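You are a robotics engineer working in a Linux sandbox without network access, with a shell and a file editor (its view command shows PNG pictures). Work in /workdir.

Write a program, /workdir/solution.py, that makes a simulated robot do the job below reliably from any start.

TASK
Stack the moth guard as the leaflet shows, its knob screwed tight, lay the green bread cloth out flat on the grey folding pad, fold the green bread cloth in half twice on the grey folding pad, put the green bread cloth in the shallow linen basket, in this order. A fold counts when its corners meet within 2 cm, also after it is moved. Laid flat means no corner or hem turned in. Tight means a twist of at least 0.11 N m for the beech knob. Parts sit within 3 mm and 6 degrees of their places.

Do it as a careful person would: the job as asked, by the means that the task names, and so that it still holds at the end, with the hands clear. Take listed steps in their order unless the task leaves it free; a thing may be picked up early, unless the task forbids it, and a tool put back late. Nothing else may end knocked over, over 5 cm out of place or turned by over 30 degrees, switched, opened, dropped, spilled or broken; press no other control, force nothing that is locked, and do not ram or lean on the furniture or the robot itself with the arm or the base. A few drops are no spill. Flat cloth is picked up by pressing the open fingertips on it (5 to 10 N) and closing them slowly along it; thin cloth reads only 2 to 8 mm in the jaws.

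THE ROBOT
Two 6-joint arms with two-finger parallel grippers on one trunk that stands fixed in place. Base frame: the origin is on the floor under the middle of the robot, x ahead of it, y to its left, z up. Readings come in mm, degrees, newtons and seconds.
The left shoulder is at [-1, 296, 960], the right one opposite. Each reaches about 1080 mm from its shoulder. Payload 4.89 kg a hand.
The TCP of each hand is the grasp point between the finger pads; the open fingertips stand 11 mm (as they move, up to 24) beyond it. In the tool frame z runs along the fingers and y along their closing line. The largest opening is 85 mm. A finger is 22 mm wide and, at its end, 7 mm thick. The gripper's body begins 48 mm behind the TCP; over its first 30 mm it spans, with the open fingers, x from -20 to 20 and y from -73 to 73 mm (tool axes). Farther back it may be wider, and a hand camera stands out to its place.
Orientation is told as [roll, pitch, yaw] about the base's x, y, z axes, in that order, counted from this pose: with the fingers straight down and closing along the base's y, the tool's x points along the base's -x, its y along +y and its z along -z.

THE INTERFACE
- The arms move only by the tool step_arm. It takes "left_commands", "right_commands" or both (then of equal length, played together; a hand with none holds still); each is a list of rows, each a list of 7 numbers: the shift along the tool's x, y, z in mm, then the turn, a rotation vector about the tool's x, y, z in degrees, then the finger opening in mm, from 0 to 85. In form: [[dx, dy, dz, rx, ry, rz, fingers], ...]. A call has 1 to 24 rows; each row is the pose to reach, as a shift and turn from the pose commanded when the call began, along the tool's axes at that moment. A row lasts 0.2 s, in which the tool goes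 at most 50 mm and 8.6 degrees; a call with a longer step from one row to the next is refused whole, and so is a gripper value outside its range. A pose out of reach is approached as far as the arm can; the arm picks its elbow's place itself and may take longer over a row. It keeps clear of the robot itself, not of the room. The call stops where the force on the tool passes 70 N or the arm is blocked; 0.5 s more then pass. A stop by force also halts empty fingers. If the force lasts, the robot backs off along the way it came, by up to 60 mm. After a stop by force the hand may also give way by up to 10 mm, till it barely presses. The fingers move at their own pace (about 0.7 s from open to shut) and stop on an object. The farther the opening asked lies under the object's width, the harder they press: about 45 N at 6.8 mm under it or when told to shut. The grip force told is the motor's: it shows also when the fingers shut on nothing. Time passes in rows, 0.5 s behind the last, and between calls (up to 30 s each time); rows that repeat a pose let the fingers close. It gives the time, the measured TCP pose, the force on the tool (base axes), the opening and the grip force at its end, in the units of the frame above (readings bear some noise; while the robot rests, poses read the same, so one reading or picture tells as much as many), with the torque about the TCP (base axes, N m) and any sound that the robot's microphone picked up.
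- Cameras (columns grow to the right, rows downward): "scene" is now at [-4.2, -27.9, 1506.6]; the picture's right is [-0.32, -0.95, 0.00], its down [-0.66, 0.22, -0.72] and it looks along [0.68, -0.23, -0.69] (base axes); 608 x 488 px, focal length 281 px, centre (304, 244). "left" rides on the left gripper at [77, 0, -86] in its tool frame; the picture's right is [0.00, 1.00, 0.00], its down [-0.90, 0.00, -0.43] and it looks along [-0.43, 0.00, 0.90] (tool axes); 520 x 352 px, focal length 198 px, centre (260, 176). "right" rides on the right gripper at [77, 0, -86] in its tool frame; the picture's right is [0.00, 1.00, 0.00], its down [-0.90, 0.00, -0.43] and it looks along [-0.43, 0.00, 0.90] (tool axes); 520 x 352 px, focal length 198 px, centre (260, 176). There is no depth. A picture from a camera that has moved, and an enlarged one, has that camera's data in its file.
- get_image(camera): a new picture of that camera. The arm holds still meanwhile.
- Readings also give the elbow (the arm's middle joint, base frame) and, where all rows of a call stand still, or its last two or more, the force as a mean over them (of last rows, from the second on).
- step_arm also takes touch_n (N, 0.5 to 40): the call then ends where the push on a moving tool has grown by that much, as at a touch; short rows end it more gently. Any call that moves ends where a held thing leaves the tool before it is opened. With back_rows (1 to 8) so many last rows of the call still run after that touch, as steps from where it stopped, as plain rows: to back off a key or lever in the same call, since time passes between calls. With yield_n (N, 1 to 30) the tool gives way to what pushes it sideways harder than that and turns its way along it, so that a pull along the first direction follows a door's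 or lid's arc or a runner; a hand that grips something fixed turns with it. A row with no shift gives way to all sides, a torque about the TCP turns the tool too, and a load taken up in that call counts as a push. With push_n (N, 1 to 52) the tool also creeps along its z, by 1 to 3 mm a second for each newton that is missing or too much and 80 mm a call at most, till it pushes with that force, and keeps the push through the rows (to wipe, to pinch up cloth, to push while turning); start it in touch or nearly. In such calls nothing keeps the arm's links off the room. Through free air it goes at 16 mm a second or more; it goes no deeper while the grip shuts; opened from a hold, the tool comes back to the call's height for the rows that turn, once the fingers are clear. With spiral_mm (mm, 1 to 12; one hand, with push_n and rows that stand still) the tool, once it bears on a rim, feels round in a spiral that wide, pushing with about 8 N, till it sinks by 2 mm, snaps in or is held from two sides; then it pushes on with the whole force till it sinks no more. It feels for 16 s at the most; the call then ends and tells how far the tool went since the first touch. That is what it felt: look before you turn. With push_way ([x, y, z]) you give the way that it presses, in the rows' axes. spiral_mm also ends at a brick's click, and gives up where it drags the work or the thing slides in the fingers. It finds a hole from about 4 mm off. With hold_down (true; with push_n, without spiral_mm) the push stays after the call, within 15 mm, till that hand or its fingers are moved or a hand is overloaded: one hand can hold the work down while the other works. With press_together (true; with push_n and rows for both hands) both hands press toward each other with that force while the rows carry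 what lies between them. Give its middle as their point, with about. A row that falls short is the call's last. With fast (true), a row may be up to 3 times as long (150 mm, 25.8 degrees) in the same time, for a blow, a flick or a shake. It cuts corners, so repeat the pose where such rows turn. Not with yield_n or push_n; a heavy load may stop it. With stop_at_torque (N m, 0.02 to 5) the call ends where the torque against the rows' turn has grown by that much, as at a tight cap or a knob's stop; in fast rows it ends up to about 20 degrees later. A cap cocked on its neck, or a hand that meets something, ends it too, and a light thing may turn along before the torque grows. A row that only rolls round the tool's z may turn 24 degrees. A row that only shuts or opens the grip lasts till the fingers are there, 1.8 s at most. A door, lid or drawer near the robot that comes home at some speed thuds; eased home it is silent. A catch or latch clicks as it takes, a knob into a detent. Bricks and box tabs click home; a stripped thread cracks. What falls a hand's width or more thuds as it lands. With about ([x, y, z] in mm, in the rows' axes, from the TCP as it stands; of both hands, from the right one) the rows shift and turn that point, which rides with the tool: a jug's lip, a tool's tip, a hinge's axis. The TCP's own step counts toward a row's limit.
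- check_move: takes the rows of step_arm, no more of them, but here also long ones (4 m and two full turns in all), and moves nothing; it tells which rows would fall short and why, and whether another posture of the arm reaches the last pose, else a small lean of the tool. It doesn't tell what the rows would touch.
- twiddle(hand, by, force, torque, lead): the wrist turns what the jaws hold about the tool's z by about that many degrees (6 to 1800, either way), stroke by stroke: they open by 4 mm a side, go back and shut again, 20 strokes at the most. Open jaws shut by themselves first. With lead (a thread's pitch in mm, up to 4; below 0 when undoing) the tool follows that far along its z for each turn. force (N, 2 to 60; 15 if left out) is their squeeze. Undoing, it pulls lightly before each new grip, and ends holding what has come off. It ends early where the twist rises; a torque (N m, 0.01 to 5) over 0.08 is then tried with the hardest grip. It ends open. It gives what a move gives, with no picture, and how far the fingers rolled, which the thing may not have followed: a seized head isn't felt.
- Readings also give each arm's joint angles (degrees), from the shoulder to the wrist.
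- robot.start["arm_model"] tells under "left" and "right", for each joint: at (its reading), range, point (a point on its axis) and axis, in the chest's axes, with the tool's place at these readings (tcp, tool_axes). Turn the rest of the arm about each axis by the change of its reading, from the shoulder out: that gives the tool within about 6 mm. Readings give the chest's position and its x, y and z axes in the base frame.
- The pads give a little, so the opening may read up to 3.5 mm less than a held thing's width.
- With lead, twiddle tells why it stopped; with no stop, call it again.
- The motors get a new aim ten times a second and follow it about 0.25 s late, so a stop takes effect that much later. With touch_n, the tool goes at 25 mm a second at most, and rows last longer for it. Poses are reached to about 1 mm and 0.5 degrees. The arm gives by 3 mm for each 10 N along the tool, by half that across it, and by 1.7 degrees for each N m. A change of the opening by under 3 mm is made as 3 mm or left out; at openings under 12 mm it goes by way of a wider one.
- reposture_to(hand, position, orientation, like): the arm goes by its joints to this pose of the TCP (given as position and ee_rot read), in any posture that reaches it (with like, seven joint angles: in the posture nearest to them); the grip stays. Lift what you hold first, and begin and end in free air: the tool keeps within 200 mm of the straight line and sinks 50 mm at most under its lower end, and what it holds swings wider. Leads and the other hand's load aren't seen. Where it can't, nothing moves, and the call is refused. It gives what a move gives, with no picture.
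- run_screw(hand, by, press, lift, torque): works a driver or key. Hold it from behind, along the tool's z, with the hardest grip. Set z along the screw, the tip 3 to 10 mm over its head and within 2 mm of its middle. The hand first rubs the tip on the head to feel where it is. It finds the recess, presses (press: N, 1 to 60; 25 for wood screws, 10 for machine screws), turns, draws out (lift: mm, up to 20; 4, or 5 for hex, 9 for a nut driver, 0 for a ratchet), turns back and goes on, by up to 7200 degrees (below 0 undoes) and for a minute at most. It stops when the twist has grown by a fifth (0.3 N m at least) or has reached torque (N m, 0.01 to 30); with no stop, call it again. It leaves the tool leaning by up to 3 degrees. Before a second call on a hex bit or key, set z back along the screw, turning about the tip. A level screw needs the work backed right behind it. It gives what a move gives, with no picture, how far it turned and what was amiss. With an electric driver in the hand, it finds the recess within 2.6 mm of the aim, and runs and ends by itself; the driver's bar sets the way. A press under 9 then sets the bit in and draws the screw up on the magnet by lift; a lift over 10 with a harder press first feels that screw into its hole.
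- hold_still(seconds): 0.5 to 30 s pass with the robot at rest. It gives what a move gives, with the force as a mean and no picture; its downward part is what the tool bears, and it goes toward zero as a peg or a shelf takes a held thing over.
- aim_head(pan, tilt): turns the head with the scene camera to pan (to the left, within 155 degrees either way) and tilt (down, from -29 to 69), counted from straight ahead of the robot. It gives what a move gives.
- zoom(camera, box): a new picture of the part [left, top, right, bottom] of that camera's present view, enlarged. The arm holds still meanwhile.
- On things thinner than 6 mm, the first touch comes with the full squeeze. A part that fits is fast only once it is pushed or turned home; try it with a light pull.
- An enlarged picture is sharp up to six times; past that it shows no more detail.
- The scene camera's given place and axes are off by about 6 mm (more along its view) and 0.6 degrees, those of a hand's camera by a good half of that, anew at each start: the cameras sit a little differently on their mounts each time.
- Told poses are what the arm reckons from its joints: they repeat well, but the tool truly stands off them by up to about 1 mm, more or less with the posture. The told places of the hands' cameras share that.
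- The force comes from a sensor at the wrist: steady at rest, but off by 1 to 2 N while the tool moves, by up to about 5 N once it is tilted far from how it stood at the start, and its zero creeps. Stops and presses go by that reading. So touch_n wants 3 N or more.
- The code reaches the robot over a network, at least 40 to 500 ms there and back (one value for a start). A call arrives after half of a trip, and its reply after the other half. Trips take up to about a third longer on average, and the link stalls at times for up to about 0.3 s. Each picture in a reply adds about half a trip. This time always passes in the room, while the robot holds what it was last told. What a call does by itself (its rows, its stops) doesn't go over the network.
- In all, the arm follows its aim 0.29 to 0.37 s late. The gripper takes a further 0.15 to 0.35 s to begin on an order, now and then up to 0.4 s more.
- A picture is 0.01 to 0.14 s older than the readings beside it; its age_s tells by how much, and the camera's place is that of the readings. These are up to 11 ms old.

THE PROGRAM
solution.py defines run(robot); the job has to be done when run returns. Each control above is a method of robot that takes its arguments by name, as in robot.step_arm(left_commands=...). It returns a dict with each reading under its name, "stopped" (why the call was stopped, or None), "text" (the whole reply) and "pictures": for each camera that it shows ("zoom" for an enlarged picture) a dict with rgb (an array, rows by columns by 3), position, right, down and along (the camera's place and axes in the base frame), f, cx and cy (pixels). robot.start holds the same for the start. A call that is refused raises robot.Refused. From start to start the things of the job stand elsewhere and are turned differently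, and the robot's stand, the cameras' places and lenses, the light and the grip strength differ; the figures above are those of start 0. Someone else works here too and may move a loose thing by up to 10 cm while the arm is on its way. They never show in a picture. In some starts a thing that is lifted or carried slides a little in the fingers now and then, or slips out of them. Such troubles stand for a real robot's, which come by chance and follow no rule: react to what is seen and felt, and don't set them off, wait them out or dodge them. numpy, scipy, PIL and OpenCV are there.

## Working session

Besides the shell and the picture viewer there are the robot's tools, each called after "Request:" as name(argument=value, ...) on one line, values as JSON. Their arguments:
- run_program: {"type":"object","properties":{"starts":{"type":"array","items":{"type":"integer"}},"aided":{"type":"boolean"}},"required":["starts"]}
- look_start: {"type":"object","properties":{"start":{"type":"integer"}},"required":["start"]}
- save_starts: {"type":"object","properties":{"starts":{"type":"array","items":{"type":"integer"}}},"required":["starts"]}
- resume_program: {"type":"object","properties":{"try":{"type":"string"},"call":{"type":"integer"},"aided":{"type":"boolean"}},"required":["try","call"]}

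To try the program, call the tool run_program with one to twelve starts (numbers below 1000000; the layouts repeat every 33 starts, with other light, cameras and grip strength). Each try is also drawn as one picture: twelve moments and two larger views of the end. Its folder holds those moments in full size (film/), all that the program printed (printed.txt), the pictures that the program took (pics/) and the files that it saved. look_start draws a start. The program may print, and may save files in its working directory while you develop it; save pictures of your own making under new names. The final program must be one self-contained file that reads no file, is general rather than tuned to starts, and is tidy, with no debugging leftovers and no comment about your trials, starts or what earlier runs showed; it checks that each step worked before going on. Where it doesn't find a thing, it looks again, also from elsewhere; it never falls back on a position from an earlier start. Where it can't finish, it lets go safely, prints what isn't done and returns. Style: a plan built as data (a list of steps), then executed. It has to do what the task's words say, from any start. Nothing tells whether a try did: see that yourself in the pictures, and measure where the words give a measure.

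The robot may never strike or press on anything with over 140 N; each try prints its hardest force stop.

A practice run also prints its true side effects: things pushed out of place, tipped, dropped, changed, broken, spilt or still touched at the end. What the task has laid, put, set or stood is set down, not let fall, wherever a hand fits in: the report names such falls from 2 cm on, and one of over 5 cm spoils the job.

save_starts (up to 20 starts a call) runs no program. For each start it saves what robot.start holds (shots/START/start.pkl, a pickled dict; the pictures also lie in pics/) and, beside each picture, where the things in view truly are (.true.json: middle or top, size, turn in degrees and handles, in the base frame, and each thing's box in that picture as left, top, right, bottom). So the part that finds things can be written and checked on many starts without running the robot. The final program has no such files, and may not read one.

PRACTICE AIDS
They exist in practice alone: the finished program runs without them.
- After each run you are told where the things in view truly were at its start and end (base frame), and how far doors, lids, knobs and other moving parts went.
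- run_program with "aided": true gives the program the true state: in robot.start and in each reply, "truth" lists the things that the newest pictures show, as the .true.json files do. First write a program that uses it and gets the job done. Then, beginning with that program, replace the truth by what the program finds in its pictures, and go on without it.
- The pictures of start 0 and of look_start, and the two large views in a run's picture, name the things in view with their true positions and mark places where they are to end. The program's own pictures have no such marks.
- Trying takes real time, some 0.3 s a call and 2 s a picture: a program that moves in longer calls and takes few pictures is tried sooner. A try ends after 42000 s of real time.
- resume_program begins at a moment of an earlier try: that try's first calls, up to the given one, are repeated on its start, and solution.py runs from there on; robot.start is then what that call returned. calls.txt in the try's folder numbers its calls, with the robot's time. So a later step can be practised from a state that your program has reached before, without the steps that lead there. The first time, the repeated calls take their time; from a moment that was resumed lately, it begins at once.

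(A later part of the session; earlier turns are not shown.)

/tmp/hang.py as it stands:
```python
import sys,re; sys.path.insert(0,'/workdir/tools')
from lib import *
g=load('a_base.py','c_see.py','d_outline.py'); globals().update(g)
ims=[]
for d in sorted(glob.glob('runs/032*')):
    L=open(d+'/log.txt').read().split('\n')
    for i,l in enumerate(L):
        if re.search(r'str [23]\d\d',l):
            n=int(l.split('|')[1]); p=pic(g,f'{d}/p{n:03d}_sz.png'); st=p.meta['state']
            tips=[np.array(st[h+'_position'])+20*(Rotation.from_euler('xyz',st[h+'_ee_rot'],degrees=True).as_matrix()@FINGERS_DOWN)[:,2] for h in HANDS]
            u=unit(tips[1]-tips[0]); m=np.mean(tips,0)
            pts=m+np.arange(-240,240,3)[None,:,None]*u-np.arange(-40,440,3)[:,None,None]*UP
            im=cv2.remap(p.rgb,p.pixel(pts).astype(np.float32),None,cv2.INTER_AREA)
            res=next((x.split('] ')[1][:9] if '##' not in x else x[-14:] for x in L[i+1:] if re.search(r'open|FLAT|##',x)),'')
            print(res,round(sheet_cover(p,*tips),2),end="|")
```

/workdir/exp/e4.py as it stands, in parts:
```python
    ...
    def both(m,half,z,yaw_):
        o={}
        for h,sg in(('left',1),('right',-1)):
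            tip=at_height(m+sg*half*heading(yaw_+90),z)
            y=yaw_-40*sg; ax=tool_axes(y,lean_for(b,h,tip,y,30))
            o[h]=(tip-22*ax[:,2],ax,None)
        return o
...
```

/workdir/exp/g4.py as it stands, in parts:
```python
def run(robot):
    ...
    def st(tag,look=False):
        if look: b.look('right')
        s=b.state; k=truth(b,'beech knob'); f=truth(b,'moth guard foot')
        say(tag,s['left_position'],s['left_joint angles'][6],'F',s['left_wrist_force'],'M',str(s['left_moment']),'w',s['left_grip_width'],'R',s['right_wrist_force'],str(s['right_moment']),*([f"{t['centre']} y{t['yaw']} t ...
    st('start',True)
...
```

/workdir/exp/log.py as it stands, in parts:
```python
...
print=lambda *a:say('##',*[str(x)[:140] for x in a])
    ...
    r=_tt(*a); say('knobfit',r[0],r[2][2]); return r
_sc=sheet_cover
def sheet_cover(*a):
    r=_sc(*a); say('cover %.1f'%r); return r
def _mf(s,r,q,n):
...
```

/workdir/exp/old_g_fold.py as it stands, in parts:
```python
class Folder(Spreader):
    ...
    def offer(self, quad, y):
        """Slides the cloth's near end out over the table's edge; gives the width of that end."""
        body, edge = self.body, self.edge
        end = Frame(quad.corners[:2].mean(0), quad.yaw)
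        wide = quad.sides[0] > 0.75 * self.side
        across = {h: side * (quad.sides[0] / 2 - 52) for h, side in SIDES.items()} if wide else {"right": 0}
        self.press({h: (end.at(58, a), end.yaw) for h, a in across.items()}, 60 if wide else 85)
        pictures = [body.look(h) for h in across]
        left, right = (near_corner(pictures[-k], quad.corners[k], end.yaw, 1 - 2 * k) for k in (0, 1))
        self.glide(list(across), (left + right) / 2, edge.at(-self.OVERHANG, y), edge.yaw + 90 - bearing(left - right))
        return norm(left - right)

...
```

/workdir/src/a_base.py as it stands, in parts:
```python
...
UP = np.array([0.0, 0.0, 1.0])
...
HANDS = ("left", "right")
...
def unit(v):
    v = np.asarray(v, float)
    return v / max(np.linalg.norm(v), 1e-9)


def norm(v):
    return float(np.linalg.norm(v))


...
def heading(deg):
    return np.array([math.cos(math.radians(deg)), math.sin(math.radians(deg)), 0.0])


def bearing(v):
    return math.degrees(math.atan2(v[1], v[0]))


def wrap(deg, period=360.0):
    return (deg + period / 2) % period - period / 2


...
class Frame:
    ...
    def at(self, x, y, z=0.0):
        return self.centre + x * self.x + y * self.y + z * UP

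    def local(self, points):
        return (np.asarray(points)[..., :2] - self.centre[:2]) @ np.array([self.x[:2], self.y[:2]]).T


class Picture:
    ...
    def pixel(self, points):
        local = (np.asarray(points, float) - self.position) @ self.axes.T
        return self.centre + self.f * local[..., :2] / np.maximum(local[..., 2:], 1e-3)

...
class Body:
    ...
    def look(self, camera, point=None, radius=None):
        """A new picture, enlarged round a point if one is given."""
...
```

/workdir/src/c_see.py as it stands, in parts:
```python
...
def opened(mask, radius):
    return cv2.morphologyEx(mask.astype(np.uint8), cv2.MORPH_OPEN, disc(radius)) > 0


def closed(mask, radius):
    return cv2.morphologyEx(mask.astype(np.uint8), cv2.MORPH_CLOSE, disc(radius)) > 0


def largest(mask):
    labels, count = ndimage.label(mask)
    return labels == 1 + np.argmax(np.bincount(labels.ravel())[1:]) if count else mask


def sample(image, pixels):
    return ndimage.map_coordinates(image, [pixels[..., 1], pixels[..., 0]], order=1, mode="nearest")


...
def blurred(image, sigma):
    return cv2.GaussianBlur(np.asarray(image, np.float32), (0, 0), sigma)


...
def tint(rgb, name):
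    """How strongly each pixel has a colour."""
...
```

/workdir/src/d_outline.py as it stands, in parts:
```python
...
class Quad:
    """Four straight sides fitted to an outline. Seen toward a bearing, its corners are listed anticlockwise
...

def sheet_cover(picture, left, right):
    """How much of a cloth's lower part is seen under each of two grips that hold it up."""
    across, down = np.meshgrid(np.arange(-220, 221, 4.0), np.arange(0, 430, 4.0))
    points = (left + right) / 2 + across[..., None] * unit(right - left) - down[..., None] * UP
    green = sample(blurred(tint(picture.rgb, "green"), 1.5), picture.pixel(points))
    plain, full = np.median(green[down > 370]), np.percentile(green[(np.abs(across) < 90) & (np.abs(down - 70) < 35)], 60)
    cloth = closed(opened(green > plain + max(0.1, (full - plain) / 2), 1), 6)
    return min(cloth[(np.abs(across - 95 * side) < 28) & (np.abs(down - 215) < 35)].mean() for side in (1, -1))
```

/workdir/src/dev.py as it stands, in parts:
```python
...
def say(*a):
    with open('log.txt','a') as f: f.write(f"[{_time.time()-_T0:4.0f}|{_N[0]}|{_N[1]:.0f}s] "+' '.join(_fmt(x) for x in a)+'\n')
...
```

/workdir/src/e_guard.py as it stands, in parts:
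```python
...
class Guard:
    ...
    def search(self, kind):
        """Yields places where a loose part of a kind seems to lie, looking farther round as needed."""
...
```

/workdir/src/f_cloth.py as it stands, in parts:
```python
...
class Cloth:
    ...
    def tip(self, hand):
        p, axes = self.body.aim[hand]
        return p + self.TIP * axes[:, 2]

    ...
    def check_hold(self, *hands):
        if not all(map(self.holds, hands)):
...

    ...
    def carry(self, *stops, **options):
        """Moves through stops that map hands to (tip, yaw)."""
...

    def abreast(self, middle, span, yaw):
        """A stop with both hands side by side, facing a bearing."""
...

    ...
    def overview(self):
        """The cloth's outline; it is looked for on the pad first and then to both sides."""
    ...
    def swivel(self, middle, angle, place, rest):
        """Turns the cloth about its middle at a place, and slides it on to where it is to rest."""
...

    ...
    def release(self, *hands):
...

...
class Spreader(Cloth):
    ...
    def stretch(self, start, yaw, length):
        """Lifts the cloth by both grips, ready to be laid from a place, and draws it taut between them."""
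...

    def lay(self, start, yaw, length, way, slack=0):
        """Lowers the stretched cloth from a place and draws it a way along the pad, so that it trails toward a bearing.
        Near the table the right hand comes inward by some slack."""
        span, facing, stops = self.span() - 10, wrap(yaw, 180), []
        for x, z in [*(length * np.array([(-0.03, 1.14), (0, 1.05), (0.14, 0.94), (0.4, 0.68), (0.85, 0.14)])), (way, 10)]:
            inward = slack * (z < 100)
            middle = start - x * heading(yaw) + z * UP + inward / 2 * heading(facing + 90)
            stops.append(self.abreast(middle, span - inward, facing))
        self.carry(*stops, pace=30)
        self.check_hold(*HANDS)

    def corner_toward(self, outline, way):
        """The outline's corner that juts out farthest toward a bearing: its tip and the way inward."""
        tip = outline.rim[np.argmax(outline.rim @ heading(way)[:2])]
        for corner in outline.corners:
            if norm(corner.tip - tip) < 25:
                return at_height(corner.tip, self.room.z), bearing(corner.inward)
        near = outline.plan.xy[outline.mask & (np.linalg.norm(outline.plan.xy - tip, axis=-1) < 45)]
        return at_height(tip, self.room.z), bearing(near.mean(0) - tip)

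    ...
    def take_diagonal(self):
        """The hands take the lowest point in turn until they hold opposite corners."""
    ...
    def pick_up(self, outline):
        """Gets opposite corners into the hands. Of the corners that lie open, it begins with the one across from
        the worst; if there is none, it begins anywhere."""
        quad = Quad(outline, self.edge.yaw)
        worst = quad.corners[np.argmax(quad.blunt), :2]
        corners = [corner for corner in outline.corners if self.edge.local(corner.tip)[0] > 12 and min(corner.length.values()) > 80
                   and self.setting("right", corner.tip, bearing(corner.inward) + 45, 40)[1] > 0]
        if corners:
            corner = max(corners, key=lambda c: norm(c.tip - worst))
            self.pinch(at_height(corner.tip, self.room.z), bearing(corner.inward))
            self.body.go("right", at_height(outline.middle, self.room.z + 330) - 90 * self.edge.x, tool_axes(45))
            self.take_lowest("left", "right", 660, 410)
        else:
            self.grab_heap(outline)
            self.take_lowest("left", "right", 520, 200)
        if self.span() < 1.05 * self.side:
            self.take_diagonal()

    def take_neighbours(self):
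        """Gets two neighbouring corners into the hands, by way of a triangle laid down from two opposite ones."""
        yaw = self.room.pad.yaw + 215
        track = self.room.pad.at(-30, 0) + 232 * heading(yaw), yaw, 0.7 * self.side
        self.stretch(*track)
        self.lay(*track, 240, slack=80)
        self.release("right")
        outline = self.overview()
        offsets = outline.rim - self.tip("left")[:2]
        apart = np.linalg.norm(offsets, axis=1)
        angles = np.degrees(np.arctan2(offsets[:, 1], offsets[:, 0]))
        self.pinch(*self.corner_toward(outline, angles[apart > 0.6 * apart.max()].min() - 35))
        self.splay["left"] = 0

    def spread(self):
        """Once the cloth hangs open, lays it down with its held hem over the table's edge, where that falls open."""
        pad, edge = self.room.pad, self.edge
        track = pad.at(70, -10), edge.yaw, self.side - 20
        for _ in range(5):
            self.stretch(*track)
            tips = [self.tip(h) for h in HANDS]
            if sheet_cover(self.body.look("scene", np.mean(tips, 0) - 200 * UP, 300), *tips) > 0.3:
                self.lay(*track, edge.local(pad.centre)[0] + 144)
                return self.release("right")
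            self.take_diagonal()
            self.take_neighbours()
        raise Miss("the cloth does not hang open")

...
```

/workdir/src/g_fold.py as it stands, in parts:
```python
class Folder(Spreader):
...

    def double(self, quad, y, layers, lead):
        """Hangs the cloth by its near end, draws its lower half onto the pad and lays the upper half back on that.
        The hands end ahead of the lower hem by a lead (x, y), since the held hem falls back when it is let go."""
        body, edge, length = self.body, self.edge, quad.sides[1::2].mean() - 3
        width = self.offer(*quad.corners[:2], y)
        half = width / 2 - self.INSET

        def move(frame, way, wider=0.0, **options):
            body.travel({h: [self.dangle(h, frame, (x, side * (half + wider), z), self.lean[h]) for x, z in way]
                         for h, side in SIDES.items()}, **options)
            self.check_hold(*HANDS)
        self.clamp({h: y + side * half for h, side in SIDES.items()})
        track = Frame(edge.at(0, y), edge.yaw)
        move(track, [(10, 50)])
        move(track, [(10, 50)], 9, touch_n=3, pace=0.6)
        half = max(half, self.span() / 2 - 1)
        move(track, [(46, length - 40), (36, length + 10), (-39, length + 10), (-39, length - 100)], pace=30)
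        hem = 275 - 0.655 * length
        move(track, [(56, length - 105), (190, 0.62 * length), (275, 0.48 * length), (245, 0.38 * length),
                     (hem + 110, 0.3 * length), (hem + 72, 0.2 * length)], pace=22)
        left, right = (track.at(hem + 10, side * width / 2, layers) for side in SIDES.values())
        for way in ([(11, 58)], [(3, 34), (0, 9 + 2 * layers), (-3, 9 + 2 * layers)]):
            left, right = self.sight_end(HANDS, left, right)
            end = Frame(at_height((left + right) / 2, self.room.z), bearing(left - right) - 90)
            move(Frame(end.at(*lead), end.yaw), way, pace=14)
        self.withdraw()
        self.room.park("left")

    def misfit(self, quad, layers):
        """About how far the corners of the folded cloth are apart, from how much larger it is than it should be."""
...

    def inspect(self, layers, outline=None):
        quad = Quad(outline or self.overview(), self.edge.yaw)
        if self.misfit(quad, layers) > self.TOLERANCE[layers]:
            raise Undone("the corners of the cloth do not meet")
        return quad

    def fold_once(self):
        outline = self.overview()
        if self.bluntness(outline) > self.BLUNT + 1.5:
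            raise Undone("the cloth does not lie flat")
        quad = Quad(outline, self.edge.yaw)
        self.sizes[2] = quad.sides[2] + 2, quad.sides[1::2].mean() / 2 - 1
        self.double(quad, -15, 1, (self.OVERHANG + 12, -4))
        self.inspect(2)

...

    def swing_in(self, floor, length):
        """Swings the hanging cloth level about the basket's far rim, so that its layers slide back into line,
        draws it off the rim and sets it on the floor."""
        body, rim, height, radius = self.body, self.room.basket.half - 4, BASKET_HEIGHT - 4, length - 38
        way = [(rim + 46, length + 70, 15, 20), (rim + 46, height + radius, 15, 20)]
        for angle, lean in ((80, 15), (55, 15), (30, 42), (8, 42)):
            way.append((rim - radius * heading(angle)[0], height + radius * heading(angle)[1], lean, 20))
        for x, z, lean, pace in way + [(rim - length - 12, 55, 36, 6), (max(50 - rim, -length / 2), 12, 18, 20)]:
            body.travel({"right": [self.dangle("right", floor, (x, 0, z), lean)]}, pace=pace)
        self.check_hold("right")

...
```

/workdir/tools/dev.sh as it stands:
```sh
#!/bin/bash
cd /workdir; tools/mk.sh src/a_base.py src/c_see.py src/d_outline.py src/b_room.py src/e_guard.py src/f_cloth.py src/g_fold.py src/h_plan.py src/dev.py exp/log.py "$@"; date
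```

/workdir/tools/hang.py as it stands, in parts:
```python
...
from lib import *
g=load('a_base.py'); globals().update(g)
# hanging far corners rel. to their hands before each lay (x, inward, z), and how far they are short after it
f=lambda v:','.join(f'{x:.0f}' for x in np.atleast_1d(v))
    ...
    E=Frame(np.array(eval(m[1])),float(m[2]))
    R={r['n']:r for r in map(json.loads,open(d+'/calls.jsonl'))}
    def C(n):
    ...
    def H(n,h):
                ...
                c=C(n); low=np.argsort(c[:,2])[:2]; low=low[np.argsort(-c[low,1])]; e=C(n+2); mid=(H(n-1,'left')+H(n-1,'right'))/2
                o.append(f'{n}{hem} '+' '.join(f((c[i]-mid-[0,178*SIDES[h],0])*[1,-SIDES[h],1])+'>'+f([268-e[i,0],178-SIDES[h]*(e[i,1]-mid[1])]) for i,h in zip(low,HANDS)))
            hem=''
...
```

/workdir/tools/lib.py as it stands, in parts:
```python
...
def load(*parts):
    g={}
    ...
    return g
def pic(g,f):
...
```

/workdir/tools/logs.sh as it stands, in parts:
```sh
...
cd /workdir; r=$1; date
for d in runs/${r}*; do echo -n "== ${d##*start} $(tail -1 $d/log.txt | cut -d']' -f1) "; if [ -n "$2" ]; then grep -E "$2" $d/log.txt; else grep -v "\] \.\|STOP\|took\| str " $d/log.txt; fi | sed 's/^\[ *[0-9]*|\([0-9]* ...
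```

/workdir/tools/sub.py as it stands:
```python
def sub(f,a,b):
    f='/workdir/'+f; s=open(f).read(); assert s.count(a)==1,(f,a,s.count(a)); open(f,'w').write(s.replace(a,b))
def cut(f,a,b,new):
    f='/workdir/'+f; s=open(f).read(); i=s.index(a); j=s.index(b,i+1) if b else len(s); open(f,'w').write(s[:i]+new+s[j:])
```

```bash
cd /workdir && python3 - <<'E'
import sys; sys.path.insert(0,'tools')
from sub import *
cut('src/d_outline.py','def sheet_cover(',None,'''def sheet_length(picture, left, right):
    """How far a cloth hangs down from two grips, or None if it does not hang open under both."""
    across, down = np.meshgrid(np.arange(-220, 221, 4.0), np.arange(0, 430, 4.0))
    points = (left + right) / 2 + across[..., None] * unit(right - left) - down[..., None] * UP
    green = sample(blurred(tint(picture.rgb, "green"), 1.5), picture.pixel(points))
    plain, full = np.median(green[down > 370]), np.percentile(green[(np.abs(across) < 90) & (np.abs(down - 70) < 35)], 60)
    cloth = largest(closed(opened(green > plain + max(0.1, (full - plain) / 2), 1), 6))
    columns = [np.abs(across - 95 * side) < 28 for side in (1, -1)]
    if min(cloth[column & (np.abs(down - 215) < 35)].mean() for column in columns) > 0.3:
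        return np.clip(max(down[cloth & column].max() for column in columns), 270, 350)
    return None
''')
s=open('/workdir/tools/hang.py').read().replace("load('a_base.py')","load('a_base.py','c_see.py','d_outline.py')")
i=s.index("                o.append(f'{n}{hem} '"); j=s.index("            hem=''\n    print")
s=s[:i]+"                o.append(f'{f(mid[2]-c[low,2])}={sheet_length(pic(g,glob.glob(d+f\"/p{n:03d}_*png\")[0]),*[E.at(*H(n-1,h))+4*UP for h in HANDS])}')\n"+s[j:]
open('/tmp/h3.py','w').write(s)
E
python3 /tmp/h3.py 040 041 | sed 's/\.0//g'
```

```text
660 242,293=300 | 279,326=328 | 327,341=350 | 274,292=296 | 331,343=350
662 288,257=276
664 284,307=316 | 340,339=350
665 324,312=344 | 281,292=296
671 267,324=300
672 252,310=296
673 254,314=308 | 347,330=350 | 258,291=270 | 210,326=316 | 235,305=304 | 338,349=348 | 337,351=350 | 275,314=344 | 347,334=350
677 306,332=350 | 346,343=350 | 309,310=332 | 286,329=344 | 265,329=340 | 256,295=312
684 291,272=280 | 261,325=300 | 333,342=350 | 249,310=304
685 290,315=308 | 294,327=328 | 331,348=350 | 307,330=324 | 284,284=288 | 311,274=292 | 270,332=324 | 250,317=304
690 310,350=350 | 346,351=350 | 294,341=350 | 262,329=328 | 292,342=350 | 212,286=296 | 328,336=350 | 284,291=312
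691 298,311=296
693 324,311=312 | 345,343=350 | 241,293=288 | 263,327=320
695 308,329=344 | 268,295=292 | 341,341=350 | 311,326=332 | 299,328=320
697 286,325=304
700 266,329=312 | 342,350=350 | 236,309=276 | 248,322=332 | 334,344=350 | 221,320=312
702 295,314=316 | 296,273=284
705 247,327=328
706 281,310=292
710 298,331=332 | 250,272=270 | 328,343=348
713 305,305=296 | 274,275=270 | 276,312=304
717 328,302=308
718 318,293=332
723 283,295=296 | 292,334=336
```

```bash
cd /workdir && python3 - <<'E'
import sys; sys.path.insert(0,'tools')
from sub import *
F='src/f_cloth.py'
cut(F,'    def lay(self','    def corner_toward','''    def lay(self, start, yaw, length, way, slack=0):
        """Lowers the stretched cloth from a place and draws it a way along the pad, so that it trails toward a bearing.
        It sinks slowly at first, so that its corners are swept back. Near the table the right hand comes inward by some slack."""
        span, facing, stops = self.span() - 10, wrap(yaw, 180), []
        curve = [(-0.03, 1.2), (0, 1.05), (0.2, 0.97), (0.42, 0.85), (0.62, 0.69), (0.79, 0.48), (0.9, 0.28)]
        for x, z in [*(np.array(curve) * [way, length]), (way, 10)]:
            inward = slack * (z < 70)
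            middle = start - x * heading(yaw) + z * UP + inward / 2 * heading(facing + 90)
            stops.append(self.abreast(middle, span - inward, facing))
        self.carry(*stops, pace=32)
        self.check_hold(*HANDS)

''')
sub(F,'''        track = self.room.pad.at(-30, 0) + 232 * heading(yaw), yaw, 0.7 * self.side
        self.stretch(*track)
        self.lay(*track, 240, slack=80)
''','''        start = self.room.pad.at(-30, 0) + 232 * heading(yaw)
        self.stretch(start, yaw, 0.7 * self.side)
        self.lay(start, yaw, 0.59 * self.side, 240, slack=80)
''')
cut(F,'        track = pad.at(70, -10), edge.yaw','            self.take_diagonal()','''        start = pad.at(70, -10)
        for _ in range(5):
            self.stretch(start, edge.yaw, self.side - 20)
            tips = [self.tip(h) for h in HANDS]
            length = sheet_length(self.body.look("scene", np.mean(tips, 0) - 200 * UP, 300), *tips)
            if length:
                self.lay(start, edge.yaw, length, edge.local(start)[0] + max(74, length - 255))
                return self.release("right")
''')
G='src/g_fold.py'
sub(G,'''    def double(self, quad, y, layers, lead):''','''    def double(self, quad, length, y, layers, lead):''')
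sub(G,'''        body, edge, length = self.body, self.edge, quad.sides[1::2].mean() - 3
''','''        body, edge = self.body, self.edge
''')
sub(G,'''    def inspect(self, layers, outline=None):
        quad = Quad(outline or self.overview(), self.edge.yaw)
        if self.misfit(quad, layers) > self.TOLERANCE[layers]:''','''    def inspect(self, layers, outline=None, allowance=0):
        quad = Quad(outline or self.overview(), self.edge.yaw)
        if self.misfit(quad, layers) > self.TOLERANCE[layers] + allowance:''')
cut(G,'        self.sizes[2] = quad.sides[2] + 2','    def swing_in','''        length = quad.sides[1::2].mean()
        self.sizes[2] = quad.sides[2] + 2, length / 2 - 1
        self.double(quad, length - 3, -15, 1, (self.OVERHANG + 14, -5.5))
        self.inspect(2)

    def fold_again(self):
        """Turns the strip end-on, which may bend it until it is hung up, and doubles it."""
        edge, quad = self.edge, self.inspect(2)
        width, length = sorted(quad.sides.reshape(2, 2).mean(0))
        self.sizes[4] = width + 2, length / 2 - 2
        if quad.sides[0] > quad.sides[1]:
            self.swivel(quad.middle, edge.yaw + 95 - quad.yaw, *(edge.at(length / 2 + x, 40) for x in (-8, 6)))
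            quad = self.inspect(2, allowance=18)
        self.double(quad, length - 3, 72, 2, (self.OVERHANG + 13.5 + 0.4 * (48 - self.lean["right"]), 2.5))
        self.inspect(4)

''')
sub(G,'''        """Swings the hanging cloth level about the basket's far rim, so that its layers slide back into line,
        draws it off the rim and sets it on the floor."""''','''        """Swings the hanging cloth about the basket's far rim, so that its layers slide back into line,
        lets it sag to the floor and draws its end off the rim."""''')
sub(G,'''        for angle, lean in ((80, 15), (55, 15), (30, 42), (8, 42)):
            way.append((rim - radius * heading(angle)[0], height + radius * heading(angle)[1], lean, 20))
''','''        for angle, slack, lean in ((80, 0, 15), (55, 8, 15), (30, 22, 36), (8, 18, 42)):
            x, z, _ = (radius - slack) * heading(angle)
            way.append((rim - x, height + z, lean, 20))
''')
sub('exp/log.py','''_sc=sheet_cover
def sheet_cover(*a):
    r=_sc(*a); say('cover %.1f'%r); return r''','''_sc=sheet_length
def sheet_length(*a):
    r=_sc(*a); say('cover %.0f'%(r or 0)); return r''')
E
python3 - <<'E'
import sys,re,glob; sys.path.insert(0,'/workdir/tools')
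for d in sorted(glob.glob('/workdir/runs/04[01]_*')):
    L=[l for l in open(d+'/log.txt') if 'FOLD 2' in l or 'swivel' in l]
    for a,b,c in zip(L,L[1:],L[2:]):
        if 'swivel' in b and 'FOLD' in a and 'FOLD' in c and abs(int(b.split()[-1])-95)<25:
            x,y=[sorted(eval(re.search(r'est \d+ (\[.*?\])',l)[1])) for l in (a,c)]; print(f'{(y[0]+y[1]-x[0]-x[1])/2:+.0f}/{(y[2]+y[3]-x[2]-x[3])/2:+.0f}',end=' ')
E
```

```text
+0/-1 +0/-2 +0/-4 +0/-5 -0/-2 -0/-2 -1/-2 +0/-13 -1/-6 -3/-16 -2/-2 +0/-2 +0/-6 +0/-0 -0/-7 -2/-18 +0/-8 +0/-6 +0/-1 +0/-2 +1/-4 +1/-6 +0/-4 +0/-3 +0/-2 -0/-3 +0/-10 
```

```bash
cd /workdir && cat src/e_guard.py
```

```text
# ---------------------------------------------------------------- the moth guard

Kind = namedtuple("Kind", "name colour radius height")
FOOT = Kind("foot", "grey", 32.4, 14.7)
RING = Kind("cedar ring", "red", 24.1, 13.1)
CAPSULE = Kind("lavender capsule", "purple", 20.1, 21.0)
KNOB = Kind("beech knob", None, 14.2, 23.5)
KNOB_PROFILE = np.array([(-11.75, 10.3), (-6.5, 10.3), (-3.5, 14.2), (9.0, 13.4), (11.75, 11.5)])
KNOB_TIPPED = 72
Part = namedtuple("Part", "kind centre score")


class Guard:
    """Builds the moth guard with the left hand. The kinds give proportions; the scale is measured."""

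    LEANING = [(yaw, -50, 0) for yaw in range(50, 250, 5)]
    BOARD = 9.0
    PITCH = 1.0
    TWIST = 0.18

    def __init__(self, room, order):
        self.room, self.body = room, room.body
        self.length = FOOT.height + sum(kind.height for kind in order) + 0.4 * KNOB.height
        self.scale = None
        self.rod = self.base = self.top = None
        self.stacked, self.loose, self.spots, self.tried = [], [], [], []
        self.grip = None
        self.capped = False

    @property
    def tip(self):
        return self.base + self.scale * self.length

    def circles(self, picture, kind, near, within, cell, slack=0.08):
        scales = (0.88, 1.24) if self.scale is None else (self.scale * (1 - slack), self.scale * (1 + slack))
        return round_things(picture, near, within, cell, [kind.radius * s for s in scales], kind.colour)

    def scan(self, shift=(0, 0)):
        """Looks over the table beside the pad for the rod and the loose parts; gives the picture."""
        room = self.room
        middle = room.pad.at(shift[0] - 40, room.pad.half + 125 + shift[1], self.BOARD + 11)
        picture = room.view("left", middle, 420, 235)
        if self.scale is None:
            sizes = [radius / kind.radius for kind in (RING, CAPSULE)
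                     for score, _, radius in self.circles(picture, kind, middle, 240, 1.0) if score > 0.55]
            if not sizes:
                raise Miss("the parts of the moth guard are not in sight")
            self.scale = float(np.median(sizes))
            self.base = room.z + self.BOARD
            self.top = self.base + self.scale * FOOT.height
        if shift == (0, 0) or self.rod is None:
            self.find_stack(picture, middle)
        self.loose = []
        for kind in (RING, CAPSULE, KNOB):
            for score, centre, _ in self.circles(picture, kind, middle, 290, 1.4):
                taken = any(norm(centre - other.centre) < self.scale * other.kind.radius + 12 for other in self.loose)
                behind = room.pad.local(centre)[0] > room.pad.half - 40 and room.pad.local(centre)[1] < 330
                if score > (0.36 if kind is KNOB else 0.45) and not (taken or behind or self.on_stack(picture, centre)):
                    self.loose.append(Part(kind, centre, score))
        self.list_posts()
        return picture

    def find_stack(self, picture, middle):
        """The rod stands where the foot and the topmost part are seen one above the other."""
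        feet = tops = self.circles(picture, FOOT, at_height(middle, self.base + 11), 250, 1.4)
        if self.stacked:
            tops = self.circles(picture, self.stacked[-1], at_height(middle, self.top - 3), 250, 1.4, 0.04)
            tops.append((0.2 + sum(score for score, centre, _ in tops if norm((centre - self.rod)[:2]) < 9), self.rod, 0))
        totals = [score + sum(foot[0] for foot in feet if norm((foot[1] - centre)[:2]) < 20) for score, centre, _ in tops]
        if max(totals, default=0) < 0.6:
            raise Miss("the foot of the moth guard is not in sight")
        self.rod = at_height(tops[np.argmax(totals)][1], 0)

    def on_stack(self, picture, centre):
        sight = (centre - picture.position) / (centre - picture.position)[2]
        return any(norm((centre + (z - centre[2]) * sight - self.rod)[:2]) < 31 * self.scale
                   for z in np.linspace(self.base, self.top, 12))

    def list_posts(self, without=None):
        self.room.posts["guard"] = [(*self.rod[:2], self.base + FOOT.height * self.scale, FOOT.radius * self.scale),
                                    (*self.rod[:2], self.top, RING.radius * self.scale), (*self.rod[:2], self.tip, 5)]
        self.room.posts["parts"] = [
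            (*part.centre[:2], self.room.z + self.BOARD + part.kind.height * self.scale, part.kind.radius * self.scale)
            for part in self.loose if part.score > 0.45 and (without is None or norm((part.centre - without)[:2]) > 20)]

    def search(self, kind):
        """Yields places where a loose part of a kind seems to lie, looking farther round as needed."""
        for shift in ((0, 0), (-40, -300), (60, 40), (-60, 200), (-40, -480)):
            self.scan(shift)
            found = [part for part in self.loose if part.kind is kind]
            if kind is not KNOB:
                middle = np.mean([part.centre for part in self.loose if part.score > 0.45] + [self.rod], 0)
                found.sort(key=lambda part: norm((part.centre - middle)[:2]) if not self.stacked else part.centre[0])
                found.sort(key=lambda part: (part.score < 0.58) + sum(norm(part.centre - p) < 20 for p in self.tried))
            for part in found[:3]:
                self.tried.append(part.centre)
                self.list_posts(without=part.centre)
                yield at_height(part.centre, self.room.z + self.BOARD)
        raise Miss(f"no loose {kind.name} is in sight")

    def grip_pose(self, kind, bottom, yaw, lean, rise):
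        """The pose at which the lowest corners of the pads are beside a part's axis, so far above its bottom."""
        axes = tool_axes(yaw, lean)
        corner = np.array([11 * np.sign(lean), 0, finger_length(2 * kind.radius * self.scale)])
        inset = 11 * np.clip(1 - abs(lean) / 45, 0, 1) * np.sign(lean) * heading(yaw)
        return bottom + rise * UP - axes @ corner - inset, axes

    def easiest(self, kind, bottom, options, ignore=()):
        """Of some (yaw, lean, drawback), the yaw and lean that come down to a part best, and how easy that is."""
        room, rated = self.room, []
        for yaw, lean, drawback in options:
            poses = [self.grip_pose(kind, bottom, yaw, lean, rise) for rise in np.linspace(2, room.z + 205 - bottom[2], 5)]
            ease = room.ease("left", poses, 2 * kind.radius * self.scale + 14, ignore)
            merit = min(ease, 7) - drawback - room.twist("left", poses[0]) / 120 - abs(lean) / 40 + random.random()
            rated.append((merit, yaw, lean, ease))
        return max(rated)[1:]

    def look_at(self, kind, bottom, yaw, lean):
        """A picture of a part from as near as the open hand may come."""
        poses = [self.grip_pose(kind, bottom, yaw, lean, rise) for rise in range(60, 230, 40)]
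        poses = [(self.body.reach["left"].nearest(p, axes, 8), axes) for p, axes in poses]
        self.room.hop("left", *max(poses, key=lambda pose: min(6, self.room.clearance("left", *pose, 85))), 85)
        return self.body.look("left", bottom + 12 * UP, kind.radius * self.scale + 26)

    def close_look(self, kind, bottom, yaw, lean):
        """The middle of a part's underside, and the way uphill if it lies across the board's edge."""
        picture, radius = self.look_at(kind, bottom, yaw, lean), kind.radius * self.scale
        found = self.circles(picture, kind, bottom + (kind.height * self.scale - 2) * UP, 20, 0.5, 0.11)
        if not found or found[0][0] < 0.45:
            raise Miss(f"the {kind.name} is not where it was")
        plan = Plan(picture, at_height(found[0][1], self.room.z + self.BOARD), radius + 20)
        offsets = plan.xy - found[0][1][:2]
        apart = np.linalg.norm(offsets, axis=-1)
        band = plan.seen & (apart > radius + 8) & (apart < radius + 20)
        for other in self.room.posts["parts"] + self.room.posts["guard"][:1]:
            band &= np.linalg.norm(plan.xy - other[:2], axis=-1) > other[3] + 12
        yellow = blurred(tint(plan.rgb, "yellow"), 1.5)
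        pale, deep = np.percentile(yellow[band], (15, 90))
        board = band & (yellow > (pale + deep) / 2)
        tilted = deep - pale > 0.13 and board.sum() < 0.58 * band.sum()
        return at_height(found[0][1], plan.z), bearing(offsets[board].mean(0)) if tilted else None

    def grasp(self, kind, bottom, yaw, lean, rise, feel=True):
        """Lowers the open fingers round a part, feeling for what it lies on, and shuts them; gives that height."""
        body, width = self.body, 2 * kind.radius * self.scale
        p, axes = self.grip_pose(kind, bottom, yaw, lean, 0)
        above = p + (kind.height * self.scale + 12) * UP
        body.travel({"left": [(at_height(p, body.aim["left"][0][2]), axes, None), (None, None, width + 14), (above, None, None)]})
        if feel:
            body.travel({"left": [(p + 5 * UP, None, None)] + [(p - z * UP, None, None) for z in range(-3, 18, 2)]},
                        touch_n=3)
            spread = (finger_length(width) - finger_length(width + 14)) * math.cos(math.radians(lean))
            felt = body.pose("left")[0][2] - p[2] + spread
            if felt > 4.5:
                raise Miss(f"a finger came down on something beside the {kind.name}")
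            p, bottom = p + felt * UP, bottom + felt * UP
        if body.go("left", p + rise * UP, axes, touch_n=None if feel else 4)["stopped"]:
            raise Miss(f"a finger came down on the {kind.name}")
        body.go("left", opening=0)
        if not 0.72 * width < body.width("left") < width + 5:
            raise Miss(f"the {kind.name} is not in the jaws")
        self.grip = kind, lean, rise
        return bottom

    @property
    def knob_yaw(self):
        return bearing(self.rod - self.body.reach["left"].base) + 75

    def from_above(self, bottom, ignore=()):
        """How easily a place is reached with the fingers straight down, also once the stack has its full height."""
        room = copy.copy(self.room)
        room.posts = {**room.posts, "stack": [(*self.rod[:2], self.tip, RING.radius * self.scale)]}
        return room.ease("left", [(bottom + z * UP, tool_axes(self.knob_yaw + turned))
                                  for turned in (0, 45, 90) for z in (24, 225)], 50, ignore)

    def set_down(self, turns=range(0, 360, 30)):
        """Puts the held part on a level, free spot that the hand reaches with its fingers straight down, too.
        The hand's yaw is one of some turns from the way to that spot."""
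        room, body, (kind, lean, rise), rated = self.room, self.body, self.grip, []
        for spot in self.spots + [room.pad.at(x, y) for x in (-175, -120, -60, 0) for y in (175, 120, 60, 0)]:
            free = min(self.from_above(spot), room.clearance("left", spot + 24 * UP, FINGERS_DOWN, 0) - 22)
            for yaw in bearing(spot - body.reach["left"].base) + np.array(turns):
                poses = [self.grip_pose(kind, spot, yaw, lean, z) for z in (rise, 100, 200)]
                merit = min(25, free) + 3 * min(6, room.ease("left", poses, 70)) - room.twist("left", poses[0]) / 120
                rated.append((merit - norm(spot - body.aim["left"][0]) / 100, spot, poses[0]))
        _, spot, (p, axes) = max(rated, key=lambda option: option[0])
        room.hop("left", p + 22 * UP, axes)
        body.go("left", p - 8 * UP, touch_n=3, pace=2)
        body.go("left", opening=min(85, body.width("left") + 16))
        self.grip = None
        return spot

    def shift(self, kind, bottom, along=None, tipped=0):
        """Moves a part to a free spot, gripping it across a bearing if there is room. A knob that lies tipped
        toward that bearing is set upright on the way, or else laid so that it can be."""
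        def righted(yaw, lean):
            return lean + tipped * math.cos(math.radians(yaw - (along or 0)))
        options = [(yaw, lean, (0 if along is None else abs(wrap(yaw - along, 180)) / 10) + 9 * (abs(righted(yaw, lean)) > 49))
                   for yaw in (along or 0) + np.arange(0, 360, 180 if tipped else 15) for lean in range(-45, 46, 15)]
        yaw, lean, _ = self.easiest(kind, bottom, options)
        rise = 2 if tipped else 0.3 * kind.height * self.scale - 2
        self.room.hop("left", *self.grip_pose(kind, bottom, yaw, lean, 52), 2 * kind.radius * self.scale + 14)
        self.grasp(kind, bottom, yaw, lean, rise, feel=kind is KNOB)
        if abs(righted(yaw, lean)) > 49:
            return self.set_down((-90, 90))
        self.grip = kind, righted(yaw, lean), rise
        return self.set_down()

    def take(self, kind):
        """Grips a loose ring or capsule, once it lies level and free."""
        bottom = next(self.search(kind))
        for moved in (False, True):
            yaw, lean, ease = self.easiest(kind, bottom, self.LEANING)
            bottom, uphill = self.close_look(kind, bottom, yaw, lean)
            if moved or uphill is None and ease > -3:
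                break
            bottom = self.shift(kind, bottom, uphill)
        self.spots.append(self.grasp(kind, bottom, yaw, lean, 0.5 * kind.height * self.scale - 5))
        if not self.stacked:
            self.scale = (self.body.width("left") + 1.6) / (2 * kind.radius)

    def stand_knob(self):
        """The place of the knob, once it stands upright where the hand can take it from above."""
        for bottom in self.search(KNOB):
            for _ in range(5):
                picture = self.look_at(KNOB, bottom, *self.easiest(KNOB, bottom, self.LEANING)[:2])
                score, middle, axis = turned_thing(picture, bottom + 11 * UP, KNOB_PROFILE * self.scale, KNOB_TIPPED)
                light = sample(log_colours(picture.rgb, 3)[0], picture.pixel(middle + [(0, 0, 12), (0, 8, 12)]))
                bottom = at_height(middle, bottom[2])
                if score < 0.55:
                    break
                if axis[2] < 0.9:
                    bottom = self.shift(KNOB, bottom + 4 * heading(bearing(axis)), bearing(axis), KNOB_TIPPED)
                elif light[0] < light[1] - 0.4:
                    bottom = self.shift(KNOB, bottom, self.knob_yaw, 90)
                elif self.from_above(bottom, ["parts"]) < 8:
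                    bottom = self.shift(KNOB, bottom)
                else:
                    return bottom

    def sight_rod(self, poses):
        """Measures the rod's place from some poses of the hand."""
        pictures = []
        for p, axes in poses:
            self.room.hop("left", self.body.reach["left"].nearest(p, axes), axes, height=0 if pictures else 225)
            pictures.append(self.body.look("left", at_height(self.rod, self.tip - 10), 32))
        if self.capped:
            face = at_height(self.rod, self.top + 0.8 * KNOB.height * self.scale)
            seen = [circle[1] for picture in pictures for circle in self.circles(picture, KNOB, face, 14, 0.4)[:1]]
            if len(seen) < 2:
                raise Miss("the knob is not where it was")
            self.rod = at_height(np.mean(seen, 0), 0)
            return
        if self.tip - self.top < 17:
            rod, plainness = rod_stub(pictures, at_height(self.rod, self.top + 6))
        else:
            rod, plainness = upright_rod(pictures, self.rod, (max(self.top + 2, self.tip - 45), self.tip - 5), 3 * self.scale)
        if plainness < 0.12:
            raise Miss("the rod is not where it was")
        self.rod = at_height(rod, 0)

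    def ring_on_top(self):
        picture = self.scan()
        pixels = picture.pixel([at_height(self.rod, self.top + 10) + 12 * heading(way) for way in range(0, 360, 20)])
        return np.median(sample(tint(picture.rgb, "red") - tint(picture.rgb, "purple"), pixels)) > 0.23

    def stack(self, kind):
        """Gets a ring or capsule onto the stack. One that has slipped from the jaws may be there already."""
        if not self.grip or self.ring_on_top() != (kind is RING):
            self.grip = None
            self.take(kind)
            self.top = self.thread()
        self.grip = None
        self.stacked.append(kind)
        self.top += kind.height * self.scale
        self.list_posts()

    def thread(self):
        """Carries the held part down the rod; gives the height of its seat."""
        body, (kind, lean, rise) = self.body, self.grip
        height = kind.height * self.scale
        yaw = self.easiest(kind, at_height(self.rod, self.top), self.LEANING, ["guard"])[0]
        p, axes = self.grip_pose(kind, at_height(self.rod, self.tip + 14), yaw, lean, rise)
        self.sight_rod([(p + 50 * heading(yaw) + side * heading(yaw + 90), axes) for side in (38, -38)])
        for _ in range(3):
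            p = self.grip_pose(kind, at_height(self.rod, self.tip), yaw, lean, rise)[0]
            face = at_height(self.rod, self.tip + height - 1.5) + body.pose("left")[0] - p
            found = self.circles(body.look("left", face, 36), kind, face, 14, 0.4)
            if not found or found[0][0] < 0.3:
                raise Miss(f"the {kind.name} has turned in the jaws")
            p = p + face - found[0][1]
            body.travel({"left": [(p + 14 * UP, axes, None), (p + 7 * UP, None, None)]})
            depth = self.tip - self.top
            downs = [*np.arange(-5, 8, 2.0), *np.linspace(9, depth - 6, 5), *np.arange(depth - 4, depth + 13, 2.0)]
            body.travel({"left": [(p - down * UP, None, None) for down in downs]}, touch_n=4)
            if p[2] - body.pose("left")[0][2] > 10:
                break
            body.go("left", p + 14 * UP)
            self.sight_rod([(p + 14 * UP + 50 * heading(yaw) + side * heading(yaw + 90), axes) for side in (30, -45)])
        else:
            raise Miss(f"the {kind.name} does not go onto the rod")
        if p[2] - body.pose("left")[0][2] < depth - 5:
            body.go("left", p - (depth + 10) * UP, touch_n=12, yield_n=2, pace=6)
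        seat = self.tip - p[2] + body.pose("left")[0][2]
        if abs(seat - self.top) > 6:
            raise Miss(f"the {kind.name} has not come to rest on the stack")
        body.go("left", opening=2 * RING.radius * self.scale + 16)
        body.go("left", body.aim["left"][0] + 22 * UP + 25 * heading(yaw))
        return seat

    def make_room(self):
        """Takes the left hand out of the right arm's way, with what it holds."""
        self.room.hop("left", self.room.berth("left"), tool_axes(self.knob_yaw))

    def hold_foot(self):
        """The right hand takes hold of the foot, so that it does not turn along with the knob."""
        room, body = self.room, self.body

        def pose(yaw, back=0):
            p, axes = self.grip_pose(FOOT, at_height(self.rod, self.base) - 6 * heading(yaw), yaw, 49, 2.5)
            return p + back * (UP - heading(yaw)), axes
        yaw = max(range(-30, 91, 5), key=lambda y: min(
            15, room.ease("right", [pose(y), pose(y, 50)], 85, ["guard"])) - abs(y - 45) / 20)
        self.make_room()
        room.hop("right", *pose(yaw, 55), 85)
        if body.go("right", pose(yaw)[0], touch_n=4, pace=10)["stopped"]:
            if norm(body.pose("right")[0] - pose(yaw)[0]) > 6:
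                raise Miss("the right hand met something on its way to the foot")
            body.go("right", pose(yaw)[0] + 3 * UP)
        body.go("right", opening=0)
        if abs(body.width("right") - 2 * FOOT.radius * self.scale) > 9:
            raise Miss("the foot is not in the right hand's jaws")

    def roll(self, degrees, pitch=0.0, opening=None, **options):
        """Turns the left hand about its upright axis; with an opening, it lets go for the turn and shuts after it."""
        p, axes = self.body.aim["left"]
        angles = np.linspace(0, degrees, math.ceil(abs(degrees) / 23) + 1)
        rows = [(p + angle / 360 * pitch * UP, turn(UP, angle) @ axes, opening or 0) for angle in angles]
        return self.body.play({"left": rows + [(*rows[-1][:2], 0)] if opening else rows[1:]}, **options)

    def set_knob(self):
        """Centres the knob in the jaws by two grips across each other and sets it on the rod."""
        room, body = self.room, self.body
        rise, width = 0.25 * KNOB.height * self.scale, 2 * KNOB.radius * self.scale
        bottom, yaw = self.stand_knob(), self.knob_yaw
        room.hop("left", *self.grip_pose(KNOB, bottom, yaw + 90, 0, 50), width + 14)
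        self.grasp(KNOB, bottom, yaw + 90, 0, rise)
        self.roll(-90, opening=width + 18)
        if abs(body.width("left") - width) > 3:
            raise Miss("the knob is not upright in the jaws")
        p = self.over_rod()
        body.go("left", p - 24 * UP)
        if not body.go("left", p - 42 * UP, touch_n=4, pace=1)["stopped"]:
            raise Miss("the knob has missed the rod")

    def over_rod(self):
        """With the foot held by the right hand, gives the left hand's place for a knob 40 mm above its seat."""
        yaw = self.knob_yaw
        p = self.grip_pose(KNOB, at_height(self.rod, self.top + 40), yaw, 0, 0.25 * KNOB.height * self.scale)[0]
        self.sight_rod([(p, tool_axes(yaw + turned)) for turned in (80, 0)])
        self.hold_foot()
        self.sight_rod([(p, tool_axes(yaw + turned)) for turned in (0, 80)])
        return at_height(self.rod, p[2])

    def screw_knob(self):
        """Runs the knob down the thread, tightens it and feels that it sits on the stack."""
        body, width = self.body, 2 * KNOB.radius * self.scale
        if self.capped:
            self.scan()
            body.go("left", self.over_rod() - 36 * UP)
            body.go("left", opening=0)
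        else:
            self.set_knob()
        lowest = self.grip_pose(KNOB, at_height(self.rod, self.top), 0, 0, 3.5)[0][2]
        for _ in range(18):
            p = body.aim["left"][0]
            stroke = max(10, 165 + body.state["left_joint angles"][6])
            if self.roll(-stroke, self.PITCH * (p[2] > lowest), stop_at_torque=0.07)["stopped"]:
                reply = body.call("twiddle", hand="left", by=240, torque=self.TWIST, lead=self.PITCH)
                body.aim["left"], body.opening["left"] = body.pose("left"), body.width("left")
                if "torque asked" in (reply["stopped"] or ""):
                    break
                body.go("left", p, tool_axes(body.state["left_ee_rot"][2]))
            self.roll(165 - body.state["left_joint angles"][6], opening=width + 9)
            self.capped = abs(body.width("left") - width) < 3
            if not self.capped:
                raise Miss("the knob has come off the rod")
        else:
            raise Miss("the knob does not get tight")
        self.capped = True
        crown = at_height(self.rod, self.top + KNOB.height * self.scale + finger_length(0))
        body.travel({"left": [(crown + 12 * UP, None, None), (None, None, 0)]})
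        body.go("left", crown - 6 * UP, touch_n=3, pace=1.5)
        if abs(body.pose("left")[0][2] - crown[2]) > 4.5:
            raise Miss("the knob does not sit on the stack")
        self.top = self.tip + 0.6 * KNOB.height * self.scale
        self.loose = []
        self.list_posts()
        self.let_go()

    def let_go(self):
        """Sets down what the left hand holds, frees the foot and takes both hands away."""
        room, body = self.room, self.body
        if body.opening["left"] == 0 and (self.capped or not self.grip or body.width("left") < 8):
            body.go("left", opening=min(85, body.width("left") + 16))
        p, axes = body.aim["right"]
        if p[2] < room.z + 300:
            self.make_room()
            body.travel({"right": [(None, None, 85), (p + 12 * UP - 70 * axes[:, 2], None, None)]}, pace=14)
        room.park("right")
        if body.opening["left"] == 0:
            self.set_down()
        room.park("left")
```

```bash
cd /workdir && cat > tools/gtr.py <<'E'
import sys,json,numpy as np
# gtr.py run lo hi name : print calls where the nearest thing of that name to the left hand changes
d='runs/'+sys.argv[1].replace('_','_start'); lo,hi=int(sys.argv[2]),int(sys.argv[3]); last=None
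f=lambda v:','.join(f'{x:.0f}' for x in np.atleast_1d(v))
for l in open(d+'/calls.jsonl'):
    r=json.loads(l)
    if lo<=r['n']<=hi and 'left_position' in r:
        T=[t for t in r.get('truth') or [] if sys.argv[4] in t['name']]
        if T:
            t=min(T,key=lambda t:np.linalg.norm(np.subtract(t['centre'],r['left_position']))); s=np.r_[t['centre'],t['tilt']]
            if last is None or np.abs(s-last).max()>2 or len(sys.argv)>5: print(r['n'],'L',f(r['left_position']),f(r['left_ee_rot']),'w%.1f'%r['left_grip_width'],'F',f(r['left_wrist_force']),'|',f(s[:3]),'t%.0f'%s[3])
            last=s
E
sed -n 1,400p runs/041_start695/log.txt | awk -F'|' '$2<=420' | grep -vE "\.scan|SWEEP|shift|##|\.offset|PAD|basket" | sed 's/^\[ *[0-9]*|//; s/|[0-9]*s\]//' | cut -c1-48 | tr '\n' ';'; echo; python3 tools/gtr.py 041_695 85 135 knob;  python3 tools/gtr.py 041_695 28 38 ring all
```

```text
22 .grey folding pad [768.9,-399.3,742.5];30 .grasp 10.75 -2.62;34 .rod [0.8,0.3] tip -4.32 tilt 0;47 look ring [1.2,0.4] tilt 0 66.91;51 .grasp 9.00 -1.60;60 .grasp 2.00 -1.60;64 .rod [-0,0.9] tip -4.32 tilt 0;69 .top 1 32.09 1.06;77 .grasp 10.72 -1.50;81 .rod [0.2,-0.1] tip -4.32 tilt 0;86 .top 2 54.76 1.06;91 knobfit 0.65 1.00;96 .grasp 11.16 -0.17;101 knobfit 0.81 1.00;106 .grasp 2.49 0.23;111 knobfit 0.80 1.00;116 .grasp 2.59 -0.17;121 knobfit 0.79 0.31;126 .grasp 2.46 -0.17;132 knobfit 0.84 0.31;137 .grasp 2.36 -0.17;142 knobfit 0.48 1.00;144 knobfit 0.42 1.00;148 knobfit 0.91 1.00;153 .grasp 2.69 -0.17;158 knobfit 0.83 0.31;163 .grasp 2.10 -0.17;170 knobfit 0.82 0.31;175 .grasp 2.46 -0.17;182 knobfit 0.80 1.00;187 .grasp 2.65 0.23;192 knobfit 0.83 0.31;197 .grasp 2.26 0.23;204 knobfit 0.46 1.00;207 knobfit 0.43 1.00;211 knobfit 0.92 0.31;217 .grasp 2.26 0.23;222 knobfit 0.84 0.31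;227 .grasp 2.96 0.23;233 knobfit 0.87 0.31;238 .grasp 2.56 0.23;243 knobfit 0.84 0.31;248 .grasp 2.56 -0.17;253 knobfit 0.87 0.31;258 .grasp 2.56 -0.17;264 knobfit 0.46 1.00;266 knobfit 0.42 1.00;270 knobfit 0.40 1.00;272 knobfit 0.41 1.00;275 SHORT left hand out of reach, approa row 5 (;281 knobfit 0.92 1.00;285 look ring [0.4,0.7] tilt 14 -79.54;289 .grasp 9.00 -0.10;299 .grasp 2.30 -0.40;303 .rod [-0.4,0.1] tip -4.32 tilt 0;318 .grasp 2.20 -1.20;322 .rod [0.2,0.1] tip -4.32 tilt 0;338 .grasp 10.80 -1.60;342 .rod [-0.2,-0.1] tip -4.32 tilt 0;347 .top 3 69.09 1.06;355 .grasp 10.82 0.10;359 .rod [0.4,-0.1] tip -4.32 tilt 0;364 .top 4 91.36 1.06;373 .grasp 1.70 -1.60;377 .rod [-0,-0.7] tip -4.32 tilt 0;390 .grasp 10.60 -1.20;394 .rod [-0,0.1] tip -4.32 tilt 0;404 look ring [1.7,1.8] tilt 0 None;408 .grasp 10.60 -0.40;412 .rod [0.2,0.3] tip -4.32 tilt 0;417 LEFT ['stack part 5'];
85 L 750,-119,812 0,50,170 w67.7 F 0,2,2 | 865,-139,765 t0
97 L 669,-204,797 -0,30,104 w30.0 F 0,1,1 | 670,-210,778 t2
98 L 669,-204,776 0,30,104 w30.0 F 1,1,2 | 670,-210,756 t2
107 L 671,-208,797 -0,15,74 w30.4 F 0,0,-0 | 671,-207,778 t0
108 L 671,-208,775 0,15,74 w30.4 F 0,1,0 | 671,-207,756 t0
117 L 671,-208,796 0,15,74 w30.0 F -0,0,-0 | 671,-207,777 t0
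118 L 671,-208,775 0,15,74 w30.0 F -0,1,1 | 671,-207,756 t0
127 L 665,-206,967 -26,-4,67 w30.0 F 0,2,1 | 672,-208,952 t42
128 L 663,-212,793 -0,-42,14 w30.0 F 0,2,1 | 675,-209,780 t72
129 L 663,-212,770 0,-42,14 w30.0 F 0,2,2 | 675,-209,758 t72
28 L 682,-41,772 -0,50,-145 w66.4 F 0,2,2 | 687,-37,759 t0
29 L 680,-41,776 0,50,-145 w66.4 F 0,2,1 | 687,-37,759 t0
30 L 680,-41,776 1,50,-144 w49.6 F 0,2,0 | 687,-37,759 t0
31 L 731,-184,937 1,50,-145 w49.2 F 0,2,1 | 737,-180,920 t0
33 L 688,-121,937 0,50,-145 w49.2 F 1,2,1 | 694,-117,919 t0
36 L 750,-125,930 1,50,-144 w49.2 F 0,2,1 | 756,-121,913 t0
37 L 750,-126,796 1,50,-145 w49.2 F 1,2,2 | 757,-122,776 t0
38 L 751,-126,796 1,50,-144 w49.2 F -1,2,3 | 757,-122,776 t0
```

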